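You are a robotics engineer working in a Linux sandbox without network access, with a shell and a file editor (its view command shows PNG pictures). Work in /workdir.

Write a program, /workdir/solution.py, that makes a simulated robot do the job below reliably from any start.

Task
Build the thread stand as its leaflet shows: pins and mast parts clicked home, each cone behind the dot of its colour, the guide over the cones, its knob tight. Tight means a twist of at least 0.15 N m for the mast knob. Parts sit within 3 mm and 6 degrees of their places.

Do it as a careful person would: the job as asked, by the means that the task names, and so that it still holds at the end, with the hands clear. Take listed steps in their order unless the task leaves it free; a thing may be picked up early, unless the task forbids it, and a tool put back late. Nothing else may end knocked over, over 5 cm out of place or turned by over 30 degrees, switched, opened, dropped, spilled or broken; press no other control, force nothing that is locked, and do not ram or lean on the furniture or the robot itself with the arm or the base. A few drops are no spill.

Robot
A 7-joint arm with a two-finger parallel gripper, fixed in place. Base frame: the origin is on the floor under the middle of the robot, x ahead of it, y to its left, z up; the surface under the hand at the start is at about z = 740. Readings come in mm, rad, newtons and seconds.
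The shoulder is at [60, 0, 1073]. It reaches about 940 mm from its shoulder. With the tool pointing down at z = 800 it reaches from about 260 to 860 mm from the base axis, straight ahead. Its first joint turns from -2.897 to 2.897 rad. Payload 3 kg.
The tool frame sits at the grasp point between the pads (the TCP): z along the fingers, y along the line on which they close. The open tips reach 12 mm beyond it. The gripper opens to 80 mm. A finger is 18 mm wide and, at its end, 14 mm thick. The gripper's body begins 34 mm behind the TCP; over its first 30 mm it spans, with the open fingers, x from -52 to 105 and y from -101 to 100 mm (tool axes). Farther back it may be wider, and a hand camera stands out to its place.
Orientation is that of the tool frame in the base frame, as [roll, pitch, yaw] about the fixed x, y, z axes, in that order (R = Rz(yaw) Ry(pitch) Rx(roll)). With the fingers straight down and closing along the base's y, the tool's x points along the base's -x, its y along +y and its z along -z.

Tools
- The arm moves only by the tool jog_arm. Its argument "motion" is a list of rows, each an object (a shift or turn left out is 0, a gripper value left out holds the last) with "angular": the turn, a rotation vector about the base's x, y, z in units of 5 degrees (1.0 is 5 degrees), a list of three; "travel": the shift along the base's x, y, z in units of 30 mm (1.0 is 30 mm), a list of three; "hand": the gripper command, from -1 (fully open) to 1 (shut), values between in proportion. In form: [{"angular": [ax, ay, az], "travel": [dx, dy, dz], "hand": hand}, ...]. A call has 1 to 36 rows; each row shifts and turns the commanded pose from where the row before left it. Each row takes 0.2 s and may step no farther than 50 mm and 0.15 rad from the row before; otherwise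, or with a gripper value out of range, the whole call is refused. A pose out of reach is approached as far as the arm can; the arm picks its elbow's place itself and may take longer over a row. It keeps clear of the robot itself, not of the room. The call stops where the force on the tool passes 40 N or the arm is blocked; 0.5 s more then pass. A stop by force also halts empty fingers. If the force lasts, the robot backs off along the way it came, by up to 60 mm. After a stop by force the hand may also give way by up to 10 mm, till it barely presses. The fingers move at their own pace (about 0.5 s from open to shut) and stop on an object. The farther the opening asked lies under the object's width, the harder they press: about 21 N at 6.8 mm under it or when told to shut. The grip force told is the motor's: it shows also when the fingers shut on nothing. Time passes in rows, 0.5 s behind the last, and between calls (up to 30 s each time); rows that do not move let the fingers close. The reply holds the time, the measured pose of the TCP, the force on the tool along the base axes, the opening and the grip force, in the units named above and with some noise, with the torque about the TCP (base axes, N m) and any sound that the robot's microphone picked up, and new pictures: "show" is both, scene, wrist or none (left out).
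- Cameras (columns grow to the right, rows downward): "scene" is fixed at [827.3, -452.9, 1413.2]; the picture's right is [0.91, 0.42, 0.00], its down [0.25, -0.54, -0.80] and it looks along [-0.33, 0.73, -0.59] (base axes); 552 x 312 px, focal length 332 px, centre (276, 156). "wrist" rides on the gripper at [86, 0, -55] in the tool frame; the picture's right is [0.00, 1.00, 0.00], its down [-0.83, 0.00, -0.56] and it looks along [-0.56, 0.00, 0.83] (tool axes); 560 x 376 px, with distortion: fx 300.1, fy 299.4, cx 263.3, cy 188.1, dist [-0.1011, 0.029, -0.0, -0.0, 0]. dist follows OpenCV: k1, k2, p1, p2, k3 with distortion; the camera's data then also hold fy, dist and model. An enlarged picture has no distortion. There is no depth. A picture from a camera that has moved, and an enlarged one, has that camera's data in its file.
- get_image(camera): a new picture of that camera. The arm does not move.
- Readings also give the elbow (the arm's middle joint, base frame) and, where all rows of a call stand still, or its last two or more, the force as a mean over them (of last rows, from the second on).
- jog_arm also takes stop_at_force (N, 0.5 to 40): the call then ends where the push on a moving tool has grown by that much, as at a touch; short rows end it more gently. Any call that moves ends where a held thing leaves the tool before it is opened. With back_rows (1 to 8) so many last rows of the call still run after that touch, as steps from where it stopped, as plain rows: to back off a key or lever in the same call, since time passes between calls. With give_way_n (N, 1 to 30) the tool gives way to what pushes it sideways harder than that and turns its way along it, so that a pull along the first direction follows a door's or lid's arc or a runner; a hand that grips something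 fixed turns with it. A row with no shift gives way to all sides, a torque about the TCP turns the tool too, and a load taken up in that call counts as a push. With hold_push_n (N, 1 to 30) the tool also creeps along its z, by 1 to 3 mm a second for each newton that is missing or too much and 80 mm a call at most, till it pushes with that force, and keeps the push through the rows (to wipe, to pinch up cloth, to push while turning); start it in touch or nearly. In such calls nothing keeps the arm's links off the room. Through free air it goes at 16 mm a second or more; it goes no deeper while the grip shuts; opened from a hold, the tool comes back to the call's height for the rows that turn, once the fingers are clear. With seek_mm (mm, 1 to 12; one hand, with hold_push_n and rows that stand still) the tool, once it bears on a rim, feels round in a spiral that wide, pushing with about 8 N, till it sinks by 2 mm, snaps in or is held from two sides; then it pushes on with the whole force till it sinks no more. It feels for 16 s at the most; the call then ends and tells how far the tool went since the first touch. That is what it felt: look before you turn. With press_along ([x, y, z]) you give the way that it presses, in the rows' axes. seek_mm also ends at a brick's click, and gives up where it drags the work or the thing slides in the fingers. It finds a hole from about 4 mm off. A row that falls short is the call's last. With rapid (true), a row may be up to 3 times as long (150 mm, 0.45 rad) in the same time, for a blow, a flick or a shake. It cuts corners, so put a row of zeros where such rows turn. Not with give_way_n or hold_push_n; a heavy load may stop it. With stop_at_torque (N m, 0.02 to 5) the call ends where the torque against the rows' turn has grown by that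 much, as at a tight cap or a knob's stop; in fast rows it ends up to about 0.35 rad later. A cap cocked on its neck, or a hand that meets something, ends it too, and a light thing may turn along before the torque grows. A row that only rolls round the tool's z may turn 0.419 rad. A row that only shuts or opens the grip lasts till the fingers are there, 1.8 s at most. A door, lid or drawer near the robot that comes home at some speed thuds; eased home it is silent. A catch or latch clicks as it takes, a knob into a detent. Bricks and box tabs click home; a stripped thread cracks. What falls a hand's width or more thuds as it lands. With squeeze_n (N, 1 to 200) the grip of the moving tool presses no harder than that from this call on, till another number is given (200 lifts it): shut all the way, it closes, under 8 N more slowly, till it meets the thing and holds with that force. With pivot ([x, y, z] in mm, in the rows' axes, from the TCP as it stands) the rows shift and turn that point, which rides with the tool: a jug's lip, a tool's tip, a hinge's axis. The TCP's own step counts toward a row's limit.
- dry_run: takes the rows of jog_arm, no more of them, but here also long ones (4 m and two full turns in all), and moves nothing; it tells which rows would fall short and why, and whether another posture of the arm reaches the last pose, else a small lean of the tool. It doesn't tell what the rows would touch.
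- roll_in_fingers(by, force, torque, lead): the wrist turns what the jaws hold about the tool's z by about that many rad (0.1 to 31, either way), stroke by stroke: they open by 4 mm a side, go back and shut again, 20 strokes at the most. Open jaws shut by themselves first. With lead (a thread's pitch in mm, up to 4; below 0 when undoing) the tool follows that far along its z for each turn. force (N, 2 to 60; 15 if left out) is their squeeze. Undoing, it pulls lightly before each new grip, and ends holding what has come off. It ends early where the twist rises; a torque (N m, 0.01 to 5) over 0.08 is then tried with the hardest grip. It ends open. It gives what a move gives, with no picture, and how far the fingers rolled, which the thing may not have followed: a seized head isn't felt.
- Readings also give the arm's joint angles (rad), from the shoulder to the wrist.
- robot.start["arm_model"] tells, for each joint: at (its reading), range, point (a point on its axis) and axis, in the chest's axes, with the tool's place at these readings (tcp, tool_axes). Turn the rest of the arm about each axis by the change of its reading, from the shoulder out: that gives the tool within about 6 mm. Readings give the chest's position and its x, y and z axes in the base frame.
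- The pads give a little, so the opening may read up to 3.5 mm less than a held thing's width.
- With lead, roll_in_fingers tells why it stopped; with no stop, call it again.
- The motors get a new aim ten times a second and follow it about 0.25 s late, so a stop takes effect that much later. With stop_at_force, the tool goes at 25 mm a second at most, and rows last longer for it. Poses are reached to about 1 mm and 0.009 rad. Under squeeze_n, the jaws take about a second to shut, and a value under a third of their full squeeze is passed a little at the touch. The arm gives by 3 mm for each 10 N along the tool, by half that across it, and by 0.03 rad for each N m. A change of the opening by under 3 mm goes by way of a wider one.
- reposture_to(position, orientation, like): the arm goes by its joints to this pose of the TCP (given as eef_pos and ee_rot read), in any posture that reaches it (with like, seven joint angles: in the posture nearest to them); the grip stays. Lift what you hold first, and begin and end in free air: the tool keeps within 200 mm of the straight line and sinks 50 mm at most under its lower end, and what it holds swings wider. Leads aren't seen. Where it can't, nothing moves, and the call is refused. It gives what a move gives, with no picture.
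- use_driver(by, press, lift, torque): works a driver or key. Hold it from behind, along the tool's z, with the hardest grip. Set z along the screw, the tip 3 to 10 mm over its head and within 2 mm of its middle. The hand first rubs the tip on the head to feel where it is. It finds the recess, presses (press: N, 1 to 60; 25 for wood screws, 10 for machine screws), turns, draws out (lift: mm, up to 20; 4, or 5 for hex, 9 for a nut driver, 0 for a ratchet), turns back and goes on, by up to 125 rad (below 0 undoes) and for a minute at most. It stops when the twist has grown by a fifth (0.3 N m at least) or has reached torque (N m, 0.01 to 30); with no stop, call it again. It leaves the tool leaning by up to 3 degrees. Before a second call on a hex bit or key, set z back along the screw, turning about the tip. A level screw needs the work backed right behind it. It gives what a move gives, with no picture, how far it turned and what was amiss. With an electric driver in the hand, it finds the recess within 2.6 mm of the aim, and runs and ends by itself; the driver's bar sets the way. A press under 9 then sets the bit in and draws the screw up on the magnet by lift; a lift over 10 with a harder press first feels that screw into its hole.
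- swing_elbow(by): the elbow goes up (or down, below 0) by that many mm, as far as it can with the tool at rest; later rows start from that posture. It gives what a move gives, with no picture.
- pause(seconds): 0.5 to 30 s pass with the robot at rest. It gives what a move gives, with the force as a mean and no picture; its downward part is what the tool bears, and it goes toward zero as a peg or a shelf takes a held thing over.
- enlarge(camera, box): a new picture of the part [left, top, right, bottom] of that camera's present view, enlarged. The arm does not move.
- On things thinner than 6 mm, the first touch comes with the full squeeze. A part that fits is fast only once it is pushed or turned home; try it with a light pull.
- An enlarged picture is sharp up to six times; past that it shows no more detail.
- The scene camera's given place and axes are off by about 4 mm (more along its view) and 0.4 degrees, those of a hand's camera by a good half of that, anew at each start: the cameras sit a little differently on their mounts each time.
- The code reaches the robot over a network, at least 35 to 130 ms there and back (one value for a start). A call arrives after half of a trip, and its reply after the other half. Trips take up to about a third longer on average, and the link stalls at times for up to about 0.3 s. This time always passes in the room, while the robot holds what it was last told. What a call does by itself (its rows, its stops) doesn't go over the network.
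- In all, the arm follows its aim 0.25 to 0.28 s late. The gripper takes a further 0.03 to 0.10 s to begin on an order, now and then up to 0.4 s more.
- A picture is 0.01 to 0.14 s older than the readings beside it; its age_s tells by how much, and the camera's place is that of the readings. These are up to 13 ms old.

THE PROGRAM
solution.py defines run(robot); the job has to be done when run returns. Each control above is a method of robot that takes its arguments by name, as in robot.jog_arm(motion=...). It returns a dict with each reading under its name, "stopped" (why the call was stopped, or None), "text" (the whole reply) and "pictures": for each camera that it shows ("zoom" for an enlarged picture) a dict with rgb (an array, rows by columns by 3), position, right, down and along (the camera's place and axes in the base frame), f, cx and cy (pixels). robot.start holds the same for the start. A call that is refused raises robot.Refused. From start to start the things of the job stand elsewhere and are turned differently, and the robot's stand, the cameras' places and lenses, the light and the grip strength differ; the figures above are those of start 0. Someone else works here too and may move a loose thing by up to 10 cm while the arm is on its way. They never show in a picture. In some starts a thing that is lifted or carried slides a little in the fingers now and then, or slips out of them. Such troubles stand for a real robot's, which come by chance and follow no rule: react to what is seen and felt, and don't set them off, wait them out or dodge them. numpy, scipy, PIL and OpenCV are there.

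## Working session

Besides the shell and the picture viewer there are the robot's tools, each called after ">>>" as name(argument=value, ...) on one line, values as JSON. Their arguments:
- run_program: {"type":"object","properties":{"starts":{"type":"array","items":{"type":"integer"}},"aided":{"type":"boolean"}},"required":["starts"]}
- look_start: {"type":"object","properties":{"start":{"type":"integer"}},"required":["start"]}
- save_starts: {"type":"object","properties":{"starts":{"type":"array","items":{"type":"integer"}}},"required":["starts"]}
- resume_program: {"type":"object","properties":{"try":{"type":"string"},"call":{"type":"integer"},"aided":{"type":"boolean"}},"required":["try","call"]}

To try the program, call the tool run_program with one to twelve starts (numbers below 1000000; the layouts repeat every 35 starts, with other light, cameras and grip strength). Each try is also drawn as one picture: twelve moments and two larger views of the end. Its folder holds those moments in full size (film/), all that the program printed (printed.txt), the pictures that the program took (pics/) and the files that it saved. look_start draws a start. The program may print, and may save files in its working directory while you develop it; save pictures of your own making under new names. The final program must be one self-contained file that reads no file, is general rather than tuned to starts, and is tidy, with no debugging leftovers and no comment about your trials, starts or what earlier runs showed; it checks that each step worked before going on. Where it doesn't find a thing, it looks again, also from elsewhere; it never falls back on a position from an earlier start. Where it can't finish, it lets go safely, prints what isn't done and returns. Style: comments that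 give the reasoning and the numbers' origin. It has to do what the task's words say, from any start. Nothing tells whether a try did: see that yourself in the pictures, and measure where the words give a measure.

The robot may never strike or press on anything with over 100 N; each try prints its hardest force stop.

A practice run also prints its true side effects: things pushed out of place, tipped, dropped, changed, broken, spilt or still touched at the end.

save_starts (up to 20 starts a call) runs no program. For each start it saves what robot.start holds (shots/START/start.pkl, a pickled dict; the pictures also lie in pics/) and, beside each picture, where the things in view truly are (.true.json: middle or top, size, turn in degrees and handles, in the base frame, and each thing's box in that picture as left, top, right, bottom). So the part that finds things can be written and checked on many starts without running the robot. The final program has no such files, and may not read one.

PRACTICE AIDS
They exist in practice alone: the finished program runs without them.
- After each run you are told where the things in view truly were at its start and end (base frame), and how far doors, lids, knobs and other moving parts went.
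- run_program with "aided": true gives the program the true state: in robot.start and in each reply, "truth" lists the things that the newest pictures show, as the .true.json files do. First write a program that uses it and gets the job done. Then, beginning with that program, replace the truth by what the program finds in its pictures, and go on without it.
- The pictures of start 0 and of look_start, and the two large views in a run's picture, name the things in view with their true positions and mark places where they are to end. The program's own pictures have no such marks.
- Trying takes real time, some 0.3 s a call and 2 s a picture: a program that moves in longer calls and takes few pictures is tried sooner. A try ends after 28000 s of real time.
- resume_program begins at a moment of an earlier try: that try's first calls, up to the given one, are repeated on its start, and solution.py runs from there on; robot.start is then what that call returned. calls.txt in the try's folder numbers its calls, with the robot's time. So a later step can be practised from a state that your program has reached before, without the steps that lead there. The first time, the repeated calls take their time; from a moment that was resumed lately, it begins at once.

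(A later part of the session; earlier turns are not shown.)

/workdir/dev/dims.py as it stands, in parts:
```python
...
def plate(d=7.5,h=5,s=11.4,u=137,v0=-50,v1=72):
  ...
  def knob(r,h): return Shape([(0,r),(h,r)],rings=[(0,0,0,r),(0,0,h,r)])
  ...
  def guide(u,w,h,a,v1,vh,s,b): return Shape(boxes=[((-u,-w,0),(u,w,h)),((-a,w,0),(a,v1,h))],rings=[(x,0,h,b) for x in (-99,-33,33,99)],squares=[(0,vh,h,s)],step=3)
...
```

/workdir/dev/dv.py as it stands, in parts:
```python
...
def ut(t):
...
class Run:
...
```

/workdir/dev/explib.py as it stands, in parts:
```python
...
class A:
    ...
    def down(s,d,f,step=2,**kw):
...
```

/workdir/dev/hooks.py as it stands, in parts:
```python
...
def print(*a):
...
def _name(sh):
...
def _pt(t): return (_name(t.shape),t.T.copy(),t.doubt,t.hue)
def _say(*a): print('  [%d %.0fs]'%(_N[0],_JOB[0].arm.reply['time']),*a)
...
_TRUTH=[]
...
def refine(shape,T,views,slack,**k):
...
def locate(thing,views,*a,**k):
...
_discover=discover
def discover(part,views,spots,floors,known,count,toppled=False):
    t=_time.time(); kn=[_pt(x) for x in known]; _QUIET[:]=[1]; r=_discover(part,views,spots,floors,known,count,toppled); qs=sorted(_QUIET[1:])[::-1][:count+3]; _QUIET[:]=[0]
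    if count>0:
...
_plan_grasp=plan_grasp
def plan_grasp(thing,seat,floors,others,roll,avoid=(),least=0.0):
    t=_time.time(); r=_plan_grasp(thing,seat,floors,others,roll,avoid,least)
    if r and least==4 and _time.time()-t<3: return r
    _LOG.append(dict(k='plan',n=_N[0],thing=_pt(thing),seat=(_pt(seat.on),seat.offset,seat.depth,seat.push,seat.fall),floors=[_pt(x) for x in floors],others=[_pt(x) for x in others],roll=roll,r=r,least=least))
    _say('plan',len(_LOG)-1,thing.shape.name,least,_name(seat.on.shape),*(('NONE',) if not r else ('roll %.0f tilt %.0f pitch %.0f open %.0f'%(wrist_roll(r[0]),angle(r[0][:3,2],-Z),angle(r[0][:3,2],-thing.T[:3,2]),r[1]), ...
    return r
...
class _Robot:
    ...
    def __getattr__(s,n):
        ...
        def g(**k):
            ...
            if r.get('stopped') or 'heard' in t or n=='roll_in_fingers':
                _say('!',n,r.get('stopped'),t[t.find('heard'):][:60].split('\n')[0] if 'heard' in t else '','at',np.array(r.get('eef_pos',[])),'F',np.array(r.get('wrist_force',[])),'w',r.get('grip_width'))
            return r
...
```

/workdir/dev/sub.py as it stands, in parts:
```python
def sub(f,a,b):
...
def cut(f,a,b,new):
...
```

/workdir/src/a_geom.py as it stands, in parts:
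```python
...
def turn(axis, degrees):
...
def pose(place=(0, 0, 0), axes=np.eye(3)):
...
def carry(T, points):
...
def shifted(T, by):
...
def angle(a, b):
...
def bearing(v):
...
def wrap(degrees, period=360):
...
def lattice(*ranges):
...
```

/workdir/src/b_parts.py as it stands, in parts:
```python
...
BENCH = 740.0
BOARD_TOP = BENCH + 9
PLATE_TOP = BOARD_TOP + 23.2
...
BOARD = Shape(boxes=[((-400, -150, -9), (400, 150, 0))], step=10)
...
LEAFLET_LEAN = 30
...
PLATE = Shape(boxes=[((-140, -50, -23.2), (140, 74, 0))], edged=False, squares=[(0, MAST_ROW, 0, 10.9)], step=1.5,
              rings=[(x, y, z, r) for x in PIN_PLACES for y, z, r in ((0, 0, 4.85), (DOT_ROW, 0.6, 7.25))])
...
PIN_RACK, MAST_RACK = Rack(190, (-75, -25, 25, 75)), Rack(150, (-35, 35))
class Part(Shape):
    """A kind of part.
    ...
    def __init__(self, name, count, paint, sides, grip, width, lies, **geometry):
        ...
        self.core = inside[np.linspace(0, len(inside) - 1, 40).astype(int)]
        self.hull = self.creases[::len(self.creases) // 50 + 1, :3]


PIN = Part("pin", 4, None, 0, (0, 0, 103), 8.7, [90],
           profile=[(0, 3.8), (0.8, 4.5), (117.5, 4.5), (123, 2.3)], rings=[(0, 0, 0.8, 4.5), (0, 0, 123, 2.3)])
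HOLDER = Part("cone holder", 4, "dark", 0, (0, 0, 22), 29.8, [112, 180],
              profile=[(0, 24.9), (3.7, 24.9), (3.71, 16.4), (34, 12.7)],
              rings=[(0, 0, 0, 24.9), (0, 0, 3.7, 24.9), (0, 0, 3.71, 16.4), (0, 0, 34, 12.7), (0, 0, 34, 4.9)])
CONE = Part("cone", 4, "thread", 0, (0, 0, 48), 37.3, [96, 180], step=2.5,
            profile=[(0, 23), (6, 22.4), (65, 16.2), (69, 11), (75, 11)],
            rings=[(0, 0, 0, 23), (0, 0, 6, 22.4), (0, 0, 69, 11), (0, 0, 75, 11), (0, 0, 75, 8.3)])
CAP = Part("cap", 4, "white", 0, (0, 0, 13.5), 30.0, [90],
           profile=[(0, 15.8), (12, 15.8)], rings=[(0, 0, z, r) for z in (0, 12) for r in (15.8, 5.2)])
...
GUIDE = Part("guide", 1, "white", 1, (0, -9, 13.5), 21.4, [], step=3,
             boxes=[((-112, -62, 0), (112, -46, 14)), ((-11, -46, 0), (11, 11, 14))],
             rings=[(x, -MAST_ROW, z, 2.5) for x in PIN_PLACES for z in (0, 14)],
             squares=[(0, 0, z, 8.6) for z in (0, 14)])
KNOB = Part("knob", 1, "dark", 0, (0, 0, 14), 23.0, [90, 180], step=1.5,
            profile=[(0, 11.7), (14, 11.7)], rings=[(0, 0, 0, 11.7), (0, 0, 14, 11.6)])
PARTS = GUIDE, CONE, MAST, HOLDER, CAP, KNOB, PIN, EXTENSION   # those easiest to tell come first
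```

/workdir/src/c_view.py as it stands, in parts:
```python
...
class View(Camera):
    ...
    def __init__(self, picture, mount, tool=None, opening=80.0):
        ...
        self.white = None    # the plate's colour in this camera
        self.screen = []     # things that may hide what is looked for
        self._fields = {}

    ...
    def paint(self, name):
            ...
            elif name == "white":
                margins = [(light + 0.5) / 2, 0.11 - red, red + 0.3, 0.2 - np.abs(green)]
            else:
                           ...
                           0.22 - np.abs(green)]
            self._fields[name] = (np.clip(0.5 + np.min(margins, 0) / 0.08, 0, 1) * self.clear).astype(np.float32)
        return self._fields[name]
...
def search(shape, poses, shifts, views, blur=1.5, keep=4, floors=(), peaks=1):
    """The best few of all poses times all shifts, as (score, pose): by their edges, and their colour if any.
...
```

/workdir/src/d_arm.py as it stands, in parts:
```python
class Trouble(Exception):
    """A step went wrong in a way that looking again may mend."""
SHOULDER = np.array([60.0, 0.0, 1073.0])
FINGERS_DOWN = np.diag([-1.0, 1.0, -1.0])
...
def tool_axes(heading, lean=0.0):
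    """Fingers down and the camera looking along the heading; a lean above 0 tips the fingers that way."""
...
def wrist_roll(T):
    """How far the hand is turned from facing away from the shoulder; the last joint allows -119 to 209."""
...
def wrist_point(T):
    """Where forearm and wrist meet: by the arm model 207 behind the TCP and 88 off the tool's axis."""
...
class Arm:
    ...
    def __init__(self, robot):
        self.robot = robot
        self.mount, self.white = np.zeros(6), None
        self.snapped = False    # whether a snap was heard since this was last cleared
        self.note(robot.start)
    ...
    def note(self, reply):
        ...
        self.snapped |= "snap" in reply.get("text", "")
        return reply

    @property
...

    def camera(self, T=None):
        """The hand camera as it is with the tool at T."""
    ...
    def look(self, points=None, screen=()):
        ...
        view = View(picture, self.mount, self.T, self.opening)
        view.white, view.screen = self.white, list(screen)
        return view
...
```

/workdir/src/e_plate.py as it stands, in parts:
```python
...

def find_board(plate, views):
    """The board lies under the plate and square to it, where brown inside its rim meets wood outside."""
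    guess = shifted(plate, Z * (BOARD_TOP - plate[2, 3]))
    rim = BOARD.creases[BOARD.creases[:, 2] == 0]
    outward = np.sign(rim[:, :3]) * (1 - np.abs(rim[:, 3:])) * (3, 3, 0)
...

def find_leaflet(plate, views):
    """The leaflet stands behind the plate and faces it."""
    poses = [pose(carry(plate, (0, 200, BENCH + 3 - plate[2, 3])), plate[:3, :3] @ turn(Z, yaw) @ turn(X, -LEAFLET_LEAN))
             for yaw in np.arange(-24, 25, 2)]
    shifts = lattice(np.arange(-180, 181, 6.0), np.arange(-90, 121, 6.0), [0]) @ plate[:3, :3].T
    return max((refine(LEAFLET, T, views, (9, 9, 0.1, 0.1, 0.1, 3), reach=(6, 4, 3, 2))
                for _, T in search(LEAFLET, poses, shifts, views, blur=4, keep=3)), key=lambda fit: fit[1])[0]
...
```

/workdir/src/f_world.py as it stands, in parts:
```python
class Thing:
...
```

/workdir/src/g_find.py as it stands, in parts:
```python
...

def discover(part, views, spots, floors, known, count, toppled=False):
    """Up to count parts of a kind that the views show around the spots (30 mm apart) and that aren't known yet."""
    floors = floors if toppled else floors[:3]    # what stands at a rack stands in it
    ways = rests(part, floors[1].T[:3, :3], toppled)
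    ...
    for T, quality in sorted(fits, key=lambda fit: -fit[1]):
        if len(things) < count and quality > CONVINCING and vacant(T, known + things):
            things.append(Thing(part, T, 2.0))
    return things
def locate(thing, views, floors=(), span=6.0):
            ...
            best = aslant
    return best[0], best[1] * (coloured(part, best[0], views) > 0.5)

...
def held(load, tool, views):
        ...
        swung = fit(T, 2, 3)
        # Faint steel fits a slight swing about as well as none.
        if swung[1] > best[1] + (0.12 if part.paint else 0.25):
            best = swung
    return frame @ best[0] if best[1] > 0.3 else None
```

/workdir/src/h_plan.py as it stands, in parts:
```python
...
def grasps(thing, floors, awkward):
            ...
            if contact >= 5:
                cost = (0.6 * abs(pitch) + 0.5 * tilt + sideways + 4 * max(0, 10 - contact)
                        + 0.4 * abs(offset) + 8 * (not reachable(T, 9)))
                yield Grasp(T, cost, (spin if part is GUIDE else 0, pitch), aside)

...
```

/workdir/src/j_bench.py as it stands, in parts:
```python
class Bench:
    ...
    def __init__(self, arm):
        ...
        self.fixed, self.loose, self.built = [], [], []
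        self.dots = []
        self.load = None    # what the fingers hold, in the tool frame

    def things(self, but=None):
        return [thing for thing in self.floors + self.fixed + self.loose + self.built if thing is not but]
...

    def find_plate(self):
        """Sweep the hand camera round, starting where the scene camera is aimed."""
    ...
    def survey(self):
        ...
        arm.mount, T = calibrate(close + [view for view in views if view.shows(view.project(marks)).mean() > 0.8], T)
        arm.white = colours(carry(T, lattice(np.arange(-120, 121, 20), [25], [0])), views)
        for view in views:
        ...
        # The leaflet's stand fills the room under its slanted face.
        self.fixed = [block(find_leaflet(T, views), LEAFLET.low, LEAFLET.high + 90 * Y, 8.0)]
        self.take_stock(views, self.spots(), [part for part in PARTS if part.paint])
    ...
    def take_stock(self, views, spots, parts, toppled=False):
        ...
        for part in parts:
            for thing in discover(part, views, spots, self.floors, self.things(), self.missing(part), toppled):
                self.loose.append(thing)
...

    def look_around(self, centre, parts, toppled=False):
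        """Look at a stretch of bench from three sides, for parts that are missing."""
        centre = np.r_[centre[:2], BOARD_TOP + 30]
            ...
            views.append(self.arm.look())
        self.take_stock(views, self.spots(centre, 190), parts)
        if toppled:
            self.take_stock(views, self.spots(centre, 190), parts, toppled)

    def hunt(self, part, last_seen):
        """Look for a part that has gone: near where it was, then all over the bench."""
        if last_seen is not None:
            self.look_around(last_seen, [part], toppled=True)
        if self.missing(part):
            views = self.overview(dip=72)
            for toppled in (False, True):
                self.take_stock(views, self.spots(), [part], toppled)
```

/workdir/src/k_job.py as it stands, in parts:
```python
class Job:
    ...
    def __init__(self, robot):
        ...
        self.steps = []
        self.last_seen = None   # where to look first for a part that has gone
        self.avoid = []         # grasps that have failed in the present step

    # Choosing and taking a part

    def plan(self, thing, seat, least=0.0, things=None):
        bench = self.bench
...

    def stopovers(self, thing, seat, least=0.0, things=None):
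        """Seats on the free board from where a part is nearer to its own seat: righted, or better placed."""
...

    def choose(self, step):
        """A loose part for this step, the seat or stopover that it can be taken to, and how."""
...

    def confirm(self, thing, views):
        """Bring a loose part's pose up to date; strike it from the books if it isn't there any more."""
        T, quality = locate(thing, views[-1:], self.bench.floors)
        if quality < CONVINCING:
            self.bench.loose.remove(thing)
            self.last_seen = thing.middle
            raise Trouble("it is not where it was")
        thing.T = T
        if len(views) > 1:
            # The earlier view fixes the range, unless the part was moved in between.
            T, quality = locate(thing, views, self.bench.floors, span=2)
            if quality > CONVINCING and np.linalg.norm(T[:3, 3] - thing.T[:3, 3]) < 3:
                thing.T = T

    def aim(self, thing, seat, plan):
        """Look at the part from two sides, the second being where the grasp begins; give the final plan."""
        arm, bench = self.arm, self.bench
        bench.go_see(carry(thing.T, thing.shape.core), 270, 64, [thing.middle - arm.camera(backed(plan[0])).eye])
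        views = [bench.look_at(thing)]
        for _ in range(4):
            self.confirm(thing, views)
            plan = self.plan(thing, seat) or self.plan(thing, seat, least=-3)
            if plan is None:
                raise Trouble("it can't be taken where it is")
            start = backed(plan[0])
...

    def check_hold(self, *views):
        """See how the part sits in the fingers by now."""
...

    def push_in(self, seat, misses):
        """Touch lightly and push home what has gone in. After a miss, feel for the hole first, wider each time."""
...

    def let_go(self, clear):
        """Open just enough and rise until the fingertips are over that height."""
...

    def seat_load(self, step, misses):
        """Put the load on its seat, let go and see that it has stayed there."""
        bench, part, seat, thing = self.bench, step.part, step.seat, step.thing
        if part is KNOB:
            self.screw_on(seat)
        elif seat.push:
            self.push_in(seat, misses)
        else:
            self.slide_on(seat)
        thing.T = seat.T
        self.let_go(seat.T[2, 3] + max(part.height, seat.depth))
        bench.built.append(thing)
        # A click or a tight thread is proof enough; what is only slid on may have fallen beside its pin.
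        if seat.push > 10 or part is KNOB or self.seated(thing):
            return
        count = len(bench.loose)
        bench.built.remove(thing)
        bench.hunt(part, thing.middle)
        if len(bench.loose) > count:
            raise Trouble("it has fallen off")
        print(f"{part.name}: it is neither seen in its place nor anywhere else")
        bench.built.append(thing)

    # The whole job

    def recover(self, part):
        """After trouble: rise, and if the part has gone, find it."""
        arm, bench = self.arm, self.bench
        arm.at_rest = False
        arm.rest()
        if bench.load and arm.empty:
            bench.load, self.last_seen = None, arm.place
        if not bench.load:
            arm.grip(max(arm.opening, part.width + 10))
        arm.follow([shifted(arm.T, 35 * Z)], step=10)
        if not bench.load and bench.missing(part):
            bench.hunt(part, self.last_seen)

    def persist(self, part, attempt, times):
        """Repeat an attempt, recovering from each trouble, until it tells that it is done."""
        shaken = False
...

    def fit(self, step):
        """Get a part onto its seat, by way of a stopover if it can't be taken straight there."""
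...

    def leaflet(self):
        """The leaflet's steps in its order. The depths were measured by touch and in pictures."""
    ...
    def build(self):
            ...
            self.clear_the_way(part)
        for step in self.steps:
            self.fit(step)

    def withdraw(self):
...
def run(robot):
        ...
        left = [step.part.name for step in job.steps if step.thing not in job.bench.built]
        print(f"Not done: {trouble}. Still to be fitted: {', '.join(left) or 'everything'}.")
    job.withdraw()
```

```bash
cd /workdir; cat > /tmp/e3.py <<'EOF'
exec(open('/workdir/dev/sub.py').read())
# ---- parts
cut('b_parts.py','KNOB = Part(','PARTS = ','''KNOB = Part("knob", 1, "dark", 0, (0, 0, 17.5), 23.0, [90, 180], step=1.5,
            profile=[(0, 6), (1.7, 6), (1.71, 11.7), (15.7, 11.7)], rings=[(0, 0, 1.71, 11.7), (0, 0, 15.7, 11.6)])
''')
sub('b_parts.py','''        self.hull = self.creases[::len(self.creases) // 50 + 1, :3]
''','''        self.hull = np.vstack([self.creases[::len(self.creases) // 50 + 1, :3], (0, 0, 0)])
''')
# ---- colour
sub('c_view.py','''                margins = [(light + 0.5) / 2, 0.11 - red, red + 0.3, 0.2 - np.abs(green)]''',
'''                margins = [(light + 0.6) / 2, np.interp(light, (-0.5, -0.1), (0.15, 0.1)) - red, red + 0.3,
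                           0.2 - np.abs(green)]''')
sub('c_view.py','''            self._fields[name] = (np.clip(0.5 + np.min(margins, 0) / 0.08, 0, 1) * self.clear).astype(np.float32)''',
'''            fit = 0.5 + (np.min(margins, 0) + self.leeway) / 0.08
            self._fields[name] = (np.clip(fit, 0, 1) * self.clear).astype(np.float32)''')
sub('c_view.py','''        self.screen = []     # things''','''        self.leeway = 0.0    # by how much the colour classes are widened
        self.screen = []     # things''')
sub('d_arm.py','''        self.mount, self.white = np.zeros(6), None
''','''        self.mount, self.white, self.leeway = np.zeros(6), None, 0.0
''')
sub('d_arm.py','''        view.white, view.screen = self.white, list(screen)''','''        view.white, view.leeway, view.screen = self.white, self.leeway, list(screen)''')
sub('e_plate.py','''def find_board(plate, views):
    """The board lies under the plate and square to it, where brown inside its rim meets wood outside."""
    guess = shifted(plate, Z * (BOARD_TOP - plate[2, 3]))
''','''def white_of(plate, views):
    """The plate's colour, as the measure for all others.

    In bright pictures it is clipped and has lost the light's cast. That shows on the board around it,
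    which is otherwise redder than the plate by 0.35 at the most.
    """
    white = colours(carry(plate, lattice(np.arange(-120, 121, 20), [25], [0])), views)
    board = colours(carry(plate, lattice(np.arange(-200, 201, 10), (-170, -75, 92), [BOARD_TOP - PLATE_TOP])), views)
    red, _, blue = np.log((board + 3) / (white + 3))
    return white * np.exp(max(0, red - blue - 0.35) * np.array([0.5, 0, -0.5]))


def find_board(plate, views):
    """The board lies under the plate and square to it, where brown inside its rim meets wood outside."""
    guess = pose((*plate[:2, 3], BOARD_TOP), turn(Z, bearing(plate[:3, 0])))
''')
sub('j_bench.py','''colours(carry(T, lattice(np.arange(-120, 121, 20), [25], [0])), views)''','white_of(T, views)')
sub('j_bench.py','''LEAFLET.high + 90 * Y, 8.0)''','''LEAFLET.high + 90 * Y, 3.0)''')
sub('j_bench.py','''find_leaflet(T, views)''','''find_leaflet(self.board.T, views)''')
sub('e_plate.py','''def find_leaflet(plate, views):
    """The leaflet stands behind the plate and faces it."""
    poses = [pose(carry(plate, (0, 200, BENCH + 3 - plate[2, 3])), plate[:3, :3] @ turn(Z, yaw) @ turn(X, -LEAFLET_LEAN))
             for yaw in np.arange(-24, 25, 2)]
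    shifts = lattice(np.arange(-180, 181, 6.0), np.arange(-90, 121, 6.0), [0]) @ plate[:3, :3].T
''','''def find_leaflet(board, views):
    """The leaflet stands behind the board and faces it."""
    poses = [board @ pose((0, 150, BENCH + 3 - BOARD_TOP), turn(Z, yaw) @ turn(X, -LEAFLET_LEAN))
             for yaw in np.arange(-24, 25, 2)]
    shifts = lattice(np.arange(-180, 181, 6.0), np.arange(0, 211, 6.0), [0]) @ board[:3, :3].T
''')
sub('g_find.py','''    return best[0], best[1] * (coloured(part, best[0], views) > 0.5)''','''    # Coloured shade can spoil the colour test, so only a very good fit may do without it.
    return best[0], best[1] * min(1.0, 0.65 + 0.7 * coloured(part, best[0], views))''')
sub('g_find.py','''def discover(part, views, spots, floors, known, count, toppled=False):
    """Up to count parts of a kind that the views show around the spots (30 mm apart) and that aren't known yet."""
''','''def discover(part, views, spots, floors, known, count, toppled=False, phantoms=()):
    """Up to count parts of a kind that the views show around the spots (30 mm apart) and that aren't known yet.

    phantoms: places where a close look has found nothing; a likeness there has to be much better to count.
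    """
''')
sub('g_find.py','''        if len(things) < count and quality > CONVINCING and vacant(T, known + things):
''','''        doubted = any(np.linalg.norm(carry(T, part.middle) - place) < 12 for place in phantoms)
        if len(things) < count and quality > CONVINCING + 0.15 * doubted and vacant(T, known + things):
''')
sub('j_bench.py','''            for thing in discover(part, views, spots, self.floors, self.things(), self.missing(part), toppled):''',
'''            for thing in discover(part, views, spots, self.floors, self.things(), self.missing(part), toppled,
                                  self.phantoms):''')
sub('j_bench.py','''        self.dots = []
''','''        self.dots, self.phantoms = [], []
''')
sub('j_bench.py','''                self.take_stock(views, self.spots(), [part], toppled)
''','''                self.take_stock(views, self.spots(), [part], toppled)
        if self.missing(part):
            # It may lie in a light that spoils its colour: be less strict about that from now on.
            self.arm.leeway = min(0.12, self.arm.leeway + 0.04)
''')
sub('g_find.py','''        # Faint steel fits a slight swing about as well as none.
        if swung[1] > best[1] + (0.12 if part.paint else 0.25):
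''','''        # Faint steel fits a slight swing about as well as none, and a wide one may fit lines in the background.
        if swung[1] > best[1] + (0.08 if part.paint else 0.22) + 0.01 * angle(swung[0][:3, 2], before[:3, 2]):
''')
sub('h_plan.py','''                cost = (0.6 * abs(pitch) + 0.5 * tilt + sideways + 4 * max(0, 10 - contact)
                        + 0.4 * abs(offset) + 8 * (not reachable(T, 9)))
''','''                # A part that points away from the camera hides its own foot and its seat.
                cost = (0.6 * abs(pitch) + 1.5 * max(0, -20 - pitch) + 0.5 * tilt + sideways
                        + 4 * max(0, 10 - contact) + 0.4 * abs(offset) + 8 * (not reachable(T, 9)))
''')
# ---- job
cut('k_job.py','    def plan(self','    def stopovers','''    def plan(self, thing, seat, least=0.0, things=None, awkward=False):
        bench = self.bench
        others = [other for other in (things or bench.things()) + bench.bounds()
                  if other is not thing and other not in bench.floors[:2]]
        return plan_grasp(thing, seat, bench.floors, others, wrist_roll(self.arm.T), self.avoid, least, awkward)

''')
cut('k_job.py','    def choose(self','    def check_hold','''    def moves(self, things, seat):
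        """What might be done with these parts, best first, as (thing, where to, grasp or None if there is none)."""
        # Last of all, the margins give by 3 mm.
        for least in 0, -3:
            # A toppled part goes first: it may lie in the others' way.
            for toppled in True, False:
                group = [thing for thing in things if (thing.T[2, 2] < 0.7) == toppled]
                for thing in group:
                    yield thing, seat, self.plan(thing, seat, least)
                for thing in group:
                    for stop in self.stopovers(thing, seat) if self.plan(thing, None, least) else ():
                        yield thing, stop, self.plan(thing, stop, least)
            for thing in things:
                if thing.shape in (HOLDER, CONE, CAP, KNOB):
                    yield thing, None, self.plan(thing, None, least, awkward=True)

    def choose(self, step):
        """A loose part for this step, where it can be taken to (None: just out of its corner), and how."""
        bench = self.bench
        for _ in range(2):
            things = [thing for thing in bench.loose if thing.shape is step.part and bench.dot_of(thing) == step.dot]
            things.sort(key=lambda thing: np.linalg.norm(thing.middle - SHOULDER))
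            for thing, seat, grasp in self.moves(things, step.seat):
                if grasp:
                    return thing, seat, grasp
            for thing in things:
                bench.inspect(thing)
            bench.hunt(step.part)
        raise Trouble("none is found that can be taken")

    def aim(self, thing, seat, grasp):
        """Look at the part from two sides, the second being where the grasp begins; give the final grasp."""
        arm, bench = self.arm, self.bench
        bench.go_see(carry(thing.T, thing.shape.core), 270, 64, [thing.middle - arm.camera(backed(grasp.T)).eye])
        views = [bench.look_at(thing)]
        for _ in range(4):
            bench.confirm(thing, views)
            grasp = self.plan(thing, seat, awkward=not seat) or self.plan(thing, seat, -3, awkward=not seat)
            if not grasp:
                raise Trouble("it can't be taken where it is")
            start = backed(grasp.T)
            if len(views) > 1 and np.linalg.norm(start[:3, 3] - arm.place) < 12 and angle(start[:3, 0], arm.T[:3, 0]) < 20:
                break
            bench.travel(start, grasp.opening)
            views = [views[0], bench.look_at(thing)]
        return grasp

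    def fetch(self, thing, seat, grasp):
        """Take the part and lift it clear."""
        arm, bench, part = self.arm, self.bench, thing.shape
        try:
            grasp = self.aim(thing, seat, grasp)
            T = grasp.T
            bench.travel(backed(T, 32), grasp.opening, step=12)
            arm.settle(backed(T, 32), 1.0)
            if arm.follow([T], step=8, stop_at_force=8):
                if np.linalg.norm(arm.place - T[:3, 3]) > 3:
                    arm.move(backed(T), step=15)
                    raise Trouble("the fingers met something")
                T = shifted(T, 2 * Z)   # the tips have touched the ground
            arm.settle(T)
            grip = carry(thing.T, [part.grip])
            if grip[0, 2] - ground(grip, bench.floors)[0] < 7:
                arm.press(2, rows=5)    # a thin thing that lies flat is only caught with the tips on the ground
            load = Thing(part, np.linalg.inv(arm.T) @ shifted(thing.T, grasp.aside))
            load.hue = thing.hue
            if grasp.aside.any():
                arm.jog([{"hand": 1 - opening / 40} for opening in np.arange(grasp.opening, part.width, -4)])
            arm.grip(0)
            if abs(arm.opening - part.width) > 4:
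                arm.grip(grasp.opening)
                arm.move(backed(T), step=15)
                raise Trouble("the fingers missed it")
        except self.troubles:
            self.avoid.append(grasp.T)
            raise
        bench.loose.remove(thing)
        bench.load = load
        # Out of a rack, which is 21 deep, the way is along the part.
        arm.move(shifted(arm.T, 40 * (thing.T[:3, 2] if thing.T[2, 2] > 0.99 else Z)), step=10)
        if seat:
            self.check_hold()

''')
sub('j_bench.py','''    def find_plate(self):''','''    def confirm(self, thing, views):
        """Bring a loose part's pose up to date; strike it from the books if it isn't there any more."""
        T, quality = locate(thing, views[-1:], self.floors)
        if quality < CONVINCING:
            self.loose.remove(thing)
            self.phantoms.append(thing.middle)
            self.last_seen = thing.middle
            raise Trouble("it is not where it was")
        thing.T = T
        if len(views) > 1:
            # The earlier view fixes the range, unless the part was moved in between.
            T, quality = locate(thing, views, self.floors, span=2)
            if quality > CONVINCING and np.linalg.norm(T[:3, 3] - thing.T[:3, 3]) < 3:
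                thing.T = T

    def inspect(self, thing):
        """Confirm a loose part by a close look from two sides."""
        views = []
        for _ in range(2):
            self.go_see(carry(thing.T, thing.shape.core), 270, 64, [thing.middle - view.eye for view in views])
            views.append(self.look_at(thing))
            self.confirm(thing, views)

    def find_plate(self):''')
sub('j_bench.py','''        self.load = None    # what the fingers hold, in the tool frame
''','''        self.load = None              # what the fingers hold, in the tool frame
        self.last_seen = None         # where to look first for a part that has gone
''')
sub('j_bench.py','''    def hunt(self, part, last_seen):
        """Look for a part that has gone: near where it was, then all over the bench."""
        if last_seen is not None:
            self.look_around(last_seen, [part], toppled=True)
''','''    def hunt(self, part):
        """Look for a part that has gone: near where it was, then all over the bench."""
        if self.missing(part) and self.last_seen is not None:
            self.look_around(self.last_seen, part)
''')
sub('j_bench.py','''    def look_around(self, centre, parts, toppled=False):
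        """Look at a stretch of bench from three sides, for parts that are missing."""''','''    def look_around(self, centre, part):
        """Look at a stretch of bench from three sides, for a part that is missing."""''')
sub('j_bench.py','''        self.take_stock(views, self.spots(centre, 190), parts)
        if toppled:
            self.take_stock(views, self.spots(centre, 190), parts, toppled)
''','''        for toppled in (False, True):
            self.take_stock(views, self.spots(centre, 190), [part], toppled)
''')
sub('k_job.py','''        self.last_seen = None   # where to look first for a part that has gone
        self.avoid = []         # grasps that have failed in the present step''','''        self.avoid = []    # grasps that have failed in the present step''')
cut('k_job.py','    def push_in(self','    def let_go','''    def is_fast(self):
        """Whether the load resists a light pull."""
        return bool(self.arm.follow([shifted(self.arm.T, 7 * Z)], step=4, stop_at_force=3)) and not self.arm.empty

    def push_in(self, seat, misses):
        """Touch lightly and push home what has gone in. After a miss, feel for the hole first, wider each time."""
        arm = self.arm
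        self.line_up(seat)
        arm.snapped = False
        arm.press(4)
        if misses and not arm.snapped:
            arm.press(8, rows=36, seek_mm=min(4 * misses, 8))
        elif self.above(seat) > seat.depth - 2.5:
            raise Trouble("it stands on the rim")
        arm.press(seat.push)
        if self.bench.load.shape is GUIDE:
            if abs(self.above(seat)) > 4:
                raise Trouble("it doesn't go over the square")
            return
        if not arm.snapped and self.above(seat) < seat.depth - 4:
            arm.press(seat.push + 6)
        if not arm.snapped and not (self.above(seat) < 2 and self.is_fast()):
            raise Trouble("it didn't click")

    def screw_on(self, seat):
        """Set the knob on its stud and run it down."""
        arm = self.arm
        self.line_up(seat)
        arm.press(4)
        if abs(self.above(seat) - seat.depth) > 4:
            raise Trouble("it missed its stud")
        # The stud takes 7 turns. Stiff within 3 of them, or never, the knob is cocked or beside it.
        if arm.tighten() < 19:
            arm.roll(by=-31)
            arm.grip(0)
            if not self.is_fast():
                raise Trouble("it doesn't run down and get tight")
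            if not arm.tighten():
                self.let_go(seat.T[2, 3] + KNOB.height)
                raise Trouble("it is stuck on its stud")

''')
sub('d_arm.py','''    def camera(self, T=None):''','''    def roll(self, by, **options):
        """Turn the knob between the fingers; its stud is 5 thick, an M5 with a pitch of 0.8."""
        return self.note(self.robot.roll_in_fingers(by=by, force=20, lead=0.8 * np.sign(by), **options))

    def tighten(self):
        """Turn till the twist is well over the 0.15 N m asked for; give the angle that took, 0 if it never is."""
        rolled = 0.0
        for _ in range(5):
            rolled += abs(self.roll(31, torque=0.25)["fingers rolled"])
            if self.reply["stopped"]:
                return max(rolled, 0.01) * ("torque asked for" in self.reply["stopped"])
        return 0.0

    def camera(self, T=None):''')
cut('k_job.py','    def seat_load(self','    def persist','''    def seat_load(self, step, misses):
        """Put the load on its seat, let go and see that it has stayed there."""
        bench, part, seat, thing = self.bench, step.part, step.seat, step.thing
        if part is KNOB:
            self.screw_on(seat)
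        elif seat.push:
            self.push_in(seat, misses)
        else:
            self.slide_on(seat)
        thing.T = seat.T
        self.let_go(seat.T[2, 3] + max(part.height, seat.depth))
        bench.built.append(thing)
        # What was pushed or turned home has been felt there; what is only slid on may have fallen beside its pin.
        if seat.push or self.seated(thing):
            return
        bench.built.remove(thing)
        count, bench.last_seen = len(bench.loose), thing.middle
        bench.hunt(part)
        if len(bench.loose) > count:
            raise Trouble("it has fallen off")
        print(f"{part.name}: it is neither seen in its place nor anywhere else")
        bench.built.append(thing)

    def skew(self, guide):
        """By how many degrees the guide is turned against the row of pins."""
        bench = self.bench
        bench.find_stand()
        bench.go_see(carry(guide.T, GUIDE.core), 300, 72)
        view = bench.look_at(guide, 25)
        turns = [guide.T @ pose(axes=turn(Z, by)) for by in np.arange(-15, 15.1, 0.5)]
        fits = [refine(GUIDE, T, [view], (2, 2, 0.5, 1, 1, 2))
                for _, T in search(GUIDE, turns, lattice(range(-3, 4), range(-3, 4), [0.0]), [view], blur=0.8)]
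        T, quality = max(fits, key=lambda fit: fit[1], default=(None, 0))
        if quality < CONVINCING:
            raise Trouble("it doesn't show on the mast")
        return wrap(bearing(T[:3, 0]) - bearing(bench.plate.T[:3, 0]))

    def square_guide(self, guide, knob):
        """The knob may drag the guide round in its play. If so, slacken it, turn the guide back and tighten again."""
        arm, bench = self.arm, self.bench

        def reach_for(T, part):
            bench.travel(backed(T, 40), part.width + 14)
            arm.settle(backed(T, 40))
            arm.move(T, step=8, stop_at_force=6)
            arm.settle(T)

        def turn_knob(action):
            reach_for(pose(carry(knob.T, KNOB.grip), tool_axes(bearing(knob.middle - SHOULDER) + 45)), KNOB)
            done = action()
            arm.move(shifted(arm.T, 40 * Z), step=15)
            return done

        # A knob that was slackened in a try that went wrong is tightened before anything else.
        if self.slack:
            self.slack = not turn_knob(arm.tighten)
            return False
        skew = self.skew(guide)
        if abs(skew) < 4:   # of the 6 allowed
            return True
        self.slack = True
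        turn_knob(lambda: arm.roll(by=-2))
        # The fingers take the guide's arm between the knob and the bar.
        hold = min((pose((0, -30, 13.5), tool_axes(spin)) for spin in (90, 270)),
                   key=lambda hold: abs(wrist_roll(guide.T @ hold) - 45))
        reach_for(guide.T @ pose(axes=turn(Z, skew)) @ hold, GUIDE)
        arm.grip(0)
        arm.follow([guide.T @ pose(axes=turn(Z, 1.5)) @ hold], step=4, stop_at_torque=0.3)
        arm.grip(GUIDE.width + 10)
        arm.move(shifted(arm.T, 45 * Z), step=15)
        return False

    # The whole job

    def recover(self, part):
        """After trouble: rise, and if the part has gone, find it."""
        arm, bench = self.arm, self.bench
        arm.at_rest = False
        arm.rest()
        if bench.load and arm.empty:
            part, bench.load, bench.last_seen = bench.load.shape, None, arm.place
        if not bench.load:
            arm.grip(max(arm.opening, part.width + 10))
        if arm.place[2] < BENCH + 300:
            arm.follow([shifted(arm.T, 35 * Z)], step=10)
        if not bench.load:
            bench.hunt(part)

''')
sub('k_job.py','''        self.avoid = []    # grasps that have failed in the present step''','''        self.avoid = []       # grasps that have failed in the present step
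        self.slack = False    # whether the knob has been undone a little''')
cut('k_job.py','    def fit(self, step):','    def leaflet','''    def set_aside(self, seat, *context):
        """Put the load down where it is better placed for its seat."""
        load = self.bench.load
        self.put_down(self.stopovers(Thing(load.shape, self.arm.T @ load.T), seat, *context))

    def fit(self, step):
        """Get a part onto its seat, by way of a stopover if it can't be taken straight there."""
        bench, misses, cornered = self.bench, 0, False

        def attempt():
            nonlocal misses, cornered
            if step.thing in bench.built:
                return True
            if not bench.load:
                thing, seat, grasp = self.choose(step)
                misses, cornered = 0, seat is None
                self.fetch(thing, seat, grasp)
                if seat and seat is not step.seat:
                    self.put_down([seat])
                    return False
            if cornered or misses >= 3 or self.release_plan(step.seat) is None:
                misses = 0
                self.set_aside(step.seat)
                return False
            if misses == 2:
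                bench.find_stand()
            misses += 1
            self.seat_load(step, misses - 1)
            return True

        self.avoid = []
        if not self.persist(step.part, attempt, 14):
            raise Trouble(f"the {step.part.name} could not be seated")

    def outlook(self, part):
        """The seat of the last part of a kind, and what will stand about when its turn comes."""
        bench = self.bench
        last = max(k for k, step in enumerate(self.steps) if step.part is part)
        later = [step.part for step in self.steps[last + 1:]]
        return self.steps[last].seat, (bench.floors + bench.fixed + [step.thing for step in self.steps[:last]]
                                       + [thing for thing in bench.loose if thing.shape in later])

    def clear_the_way(self, part):
        """Move those parts of a kind to a free place that the growing stand would fence in by their turn."""
        bench = self.bench

        def attempt():
            seat, by_then = self.outlook(part)
            if bench.load:
                self.set_aside(seat, 4, by_then)
                return False
            for thing in bench.loose:
                if thing.shape is part and not self.plan(thing, seat, 4, by_then) and self.plan(thing, None):
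                    for stop in self.stopovers(thing, seat, 4, by_then):
                        grasp = self.plan(thing, stop)
                        if grasp:
                            self.fetch(thing, stop, grasp)
                            self.put_down([stop])
                            return False
            return True

        self.avoid = []
        if not self.persist(part, attempt, part.count + 4) and bench.load:
            raise Trouble(f"the {part.name} could not be put down")

    def drags(self, thing, seat, by_then):
        """Shifts over free and level ground that bring a part nearer, to where the fingers can take it."""
        part, others = thing.shape, self.bench.things(but=thing)
        inward = bearing(SHOULDER - thing.middle)
        for length, by in lattice(range(20, 161, 20), (0, -20, 20, -40, 40, -60, 60, -80, 80)):
            drag = turn(Z, inward + by) @ X * length
            swept = carry(thing.T, part.hull) + np.linspace(0, 1, 12)[1:, None, None] * drag + 4 * Z
            if (not np.ptp(ground(swept, self.bench.floors)) and min(other.distance(swept).min() for other in others) > 3
                    and self.plan(Thing(part, shifted(thing.T, drag)), seat, 4, by_then)):
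                yield drag

    def rake_in(self, part):
        """Draw those parts of a kind in that the fingers can't reach well, with a pin put into their bore.

        This comes before the pins are set; the pin stays in the hand for its own step.
        """
        arm, bench = self.arm, self.bench

        def rake(thing, seat, by_then):
            bore = Seat(thing, 5 * Z, part.height - 5)
            if next(self.drags(thing, seat, by_then), None) is None:
                return False
            if not bench.load:
                options = ((pin, bore, self.plan(pin, bore)) for pin in bench.loose if pin.shape is PIN)
                option = next((option for option in options if option[2]), None)
                if not option:
                    return False
                self.fetch(*option)
            bench.inspect(thing)
            drags = self.drags(thing, seat, by_then)
            end = self.line_up(bore)
            skin, others = hand_skin(arm.opening), bench.things(but=thing)
            drag = next((drag for drag in drags if all(room(T, skin, others) >= 0 and reachable(T)
                                                       for T in between(end, shifted(end, drag), 10))), None)
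            if drag is None:
                raise Trouble("the hand has no room to draw it in")
            if arm.follow([end], step=6, stop_at_force=3) and self.above(bore) > bore.depth - 4:
                raise Trouble("the pin doesn't go into its bore")
            arm.follow([shifted(arm.T, drag)], step=6, stop_at_force=4)
            thing.T = shifted(thing.T, (arm.place - end[:3, 3]) * (1, 1, 0))
            arm.move(shifted(arm.T, Z * (part.height + 15)), step=8)
            bench.inspect(thing)
            return True

        def attempt():
            seat, by_then = self.outlook(part)
            return not any(rake(thing, seat, by_then) for thing in list(bench.loose)
                           if thing.shape is part and thing.T[2, 2] > 0.99 and not self.plan(thing, seat, 0, by_then)
                           and not self.plan(thing, None, 4, by_then, awkward=True))

        self.persist(part, attempt, 6)

''')
sub('k_job.py','''        for step in self.steps:
            self.fit(step)
''','''        for part in HOLDER, CAP:
            self.rake_in(part)
        for step in self.steps:
            self.fit(step)
        if not self.persist(GUIDE, lambda: self.square_guide(*[step.thing for step in self.steps[-2:]]), 8):
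            raise Trouble("the knob is not tight" if self.slack else "the guide is not seen square over the cones")
''')
sub('k_job.py','''        print(f"Not done: {trouble}. Still to be fitted: {', '.join(left) or 'everything'}.")''','''        print(f"Not done: {trouble}." + (f" Still to be fitted: {', '.join(left)}." if left else ""))''')
H='/workdir/dev/hooks.py'
sub(H,'''avoid=(),least=0.0):
    t=_time.time(); r=_plan_grasp(thing,seat,floors,others,roll,avoid,least)
    if r and least==4 and _time.time()-t<3: return r
''','''avoid=(),least=0.0,awkward=False):
    t=_time.time(); r=_plan_grasp(thing,seat,floors,others,roll,avoid,least,awkward)
    if r and _DROP['step']<0 and thing.doubt and seat and seat.on.shape is not HOLDER and seat.on.shape is not BOARD: return r
''')
sub(H,'''seat=(_pt(seat.on),seat.offset,seat.depth,seat.push,seat.fall),''','''seat=seat and (_pt(seat.on),seat.offset,seat.depth,seat.push,seat.fall),''')
sub(H,'''roll=roll,r=r,least=least))''','''roll=roll,r=r and (r.T,r.opening),least=least,awkward=awkward))''')
cut(H,'''    _say('plan',len(_LOG)-1''','''    return r
_press''','''    _say('plan',len(_LOG)-1,thing.shape.name,least,'AWK' if awkward else '',seat and _name(seat.on.shape),*(('NONE',) if not r else ('roll %.0f tilt %.0f side %.0f pitch %.0f open %.0f'%(wrist_roll(r.T),angle(r.T[:3,2],-Z),90-angle(r.T[:3,1],Z),r.way[1],r.opening),)),'%.1fs'%(_time.time()-t))
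''')
sub(H,'''def discover(part,views,spots,floors,known,count,toppled=False):''','''def discover(part,views,spots,floors,known,count,toppled=False,phantoms=()):''')
sub(H,'''count,toppled); qs''','''count,toppled,phantoms); qs''')
sub(H,''''w',r.get('grip_width'))''',''''w',r.get('grip_width'),r.get('fingers rolled',''))''')
sub(H,'''_DROP={''','''_skew=Job.skew
def _s(self,g):
    r=_skew(self,g); _say('skew %.1f'%r,'q%.2f'%max(_Q[-4:]),[(t['yaw'],t['tilt']) for n,x in _TRUTH[-1:] for t in x if 'guide' in t['name']]); return r
Job.skew=_s
_DROP={''')
EOF
python3 /tmp/e3.py; python3 dev/build.py dev/hooks.py; python3 -c "import solution"; cat > /tmp/la.py <<'EOF'
exec(open('/workdir/dev/dv.py').read())
class FA:
    T=pose((500,0,1100),FINGERS_DOWN); opening=80
def job_from(name):
    R=Run(name); e=[e for e in R.log if e['k']=='plan' and e['thing'][0]=='PIN'][0]
    j=Job.__new__(Job); j.arm=FA(); j.bench=b=Bench(j.arm); j.avoid=[]; j.troubles=(Trouble,)
    b.frame=R.frame; fl=[ut(t) for t in e['floors']]; b.floors=fl; b.board,b.plate=fl[1],fl[2]
    fl[1].T=pose(fl[1].T[:3,3]*(1,1,0)+Z*BOARD_TOP,turn(Z,bearing(fl[1].T[:3,0])))
    for t in [ut(e['thing'])]+[ut(t) for t in e['others']]:
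        if t.shape in PARTS: b.loose.append(t)
        elif t.shape not in (PLATE,BOARD,PIN_RACK,MAST_RACK) and abs(t.shape.low[0]+212)<1: t.doubt=3; b.fixed.append(t)
    j.steps=j.leaflet(); return j
if __name__=='__main__':
  for name in sys.argv[1:]:
    j=job_from(name); b=j.bench; t0=time.time(); rel=lambda p:carry(np.linalg.inv(b.frame),p).round()
    print(name,len(b.loose),len(b.floors),len(b.fixed))
    for part in HOLDER,CAP:
        seat,by=j.outlook(part)
        for t in b.loose:
            if t.shape is part and not j.plan(t,seat,0,by):
                print('  ',part.name,rel(t.middle),'now',bool(j.plan(t,None)),'awk',bool(j.plan(t,None,4,by,awkward=True)),'%.0fs'%(time.time()-t0))
                bore=Seat(t,5*Z,part.height-5)
                ds=list(itertools.islice(j.drags(t,seat,by),5)); print('   drags',[rel(t.middle+d)[:2] for d in ds],'%.0fs'%(time.time()-t0))
                for pin in b.loose:
                    if pin.shape is PIN:
                        g=j.plan(pin,bore)
                        if g:
                            L=Thing(PIN,np.linalg.inv(g.T)@pin.T); T=plan_release(L,bore,b.things()+b.bounds(),0)[1]
                            print('   pin',rel(pin.middle),g.way,'roll %.0f room %.1f d %.0f'%(wrist_roll(T),room(T,hand_skin(9),b.things()),np.linalg.norm(wrist_point(T)-SHOULDER)),[round(min(room(U,hand_skin(9),b.things(but=t)) for U in between(T,shifted(T,d),10))) for d in ds],'seat',bool(plan_release(L,j.steps[0].seat,b.things(),0)),'%.0fs'%(time.time()-t0),flush=True)
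                        else: print('   pin',rel(pin.middle),None)
EOF
export OMP_NUM_THREADS=1; (python3 /tmp/la.py 015_start0 > /tmp/o1 & python3 /tmp/la.py 015_start8 015_start11 > /tmp/o2; wait); cat /tmp/o1 /tmp/o2
```

```text
015_start0 20 5 1
   cone holder [305. 237. -13.] now False awk False 10s
   drags [array([274., 163.]), array([301., 157.]), array([329., 160.]), array([266., 144.]), array([300., 137.])] 22s
   pin [202.  75.  40.] (0, 30) roll 12 room 6.1 d 700 [-11, -12, -11, -14, -16] seat True 24s
   pin [252.  75.  40.] None
   pin [302.  75.  40.] None
   pin [352.  75.  40.] (0, 30) roll 12 room 6.1 d 700 [-11, -12, -11, -14, -16] seat True 30s
015_start8 20 5 1
   cone holder [310. 159. -17.] now False awk False 26s
   drags [] 34s
   pin [202.  74.  36.] (0, -20) roll 185 room 3.7 d 702 [] seat True 35s
   pin [252.  74.  36.] None
   pin [302.  74.  37.] None
   pin [352.  74.  37.] None
015_start11 20 5 1
   cone holder [269. 148. -18.] now False awk True 10s
   drags [] 16s
   pin [201.  72.  35.] (0, -15) roll 199 room 2.9 d 695 [] seat True 17s
   pin [251.  72.  35.] (0, -15) roll 199 room 2.9 d 695 [] seat True 18s
   pin [301.  71.  35.] (0, -15) roll 199 room 2.9 d 695 [] seat True 19sTraceback (most recent call last):
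  File "/tmp/la.py", line 28, in <module>
    L=Thing(PIN,np.linalg.inv(g.T)@pin.T); T=plan_release(L,bore,b.things()+b.bounds(),0)[1]
                                             ~~~~~~~~~~~~~~~~~~~~~~~~~~~~~~~~~~~~~~~~~~~~^^^
TypeError: 'NoneType' object is not subscriptable
```

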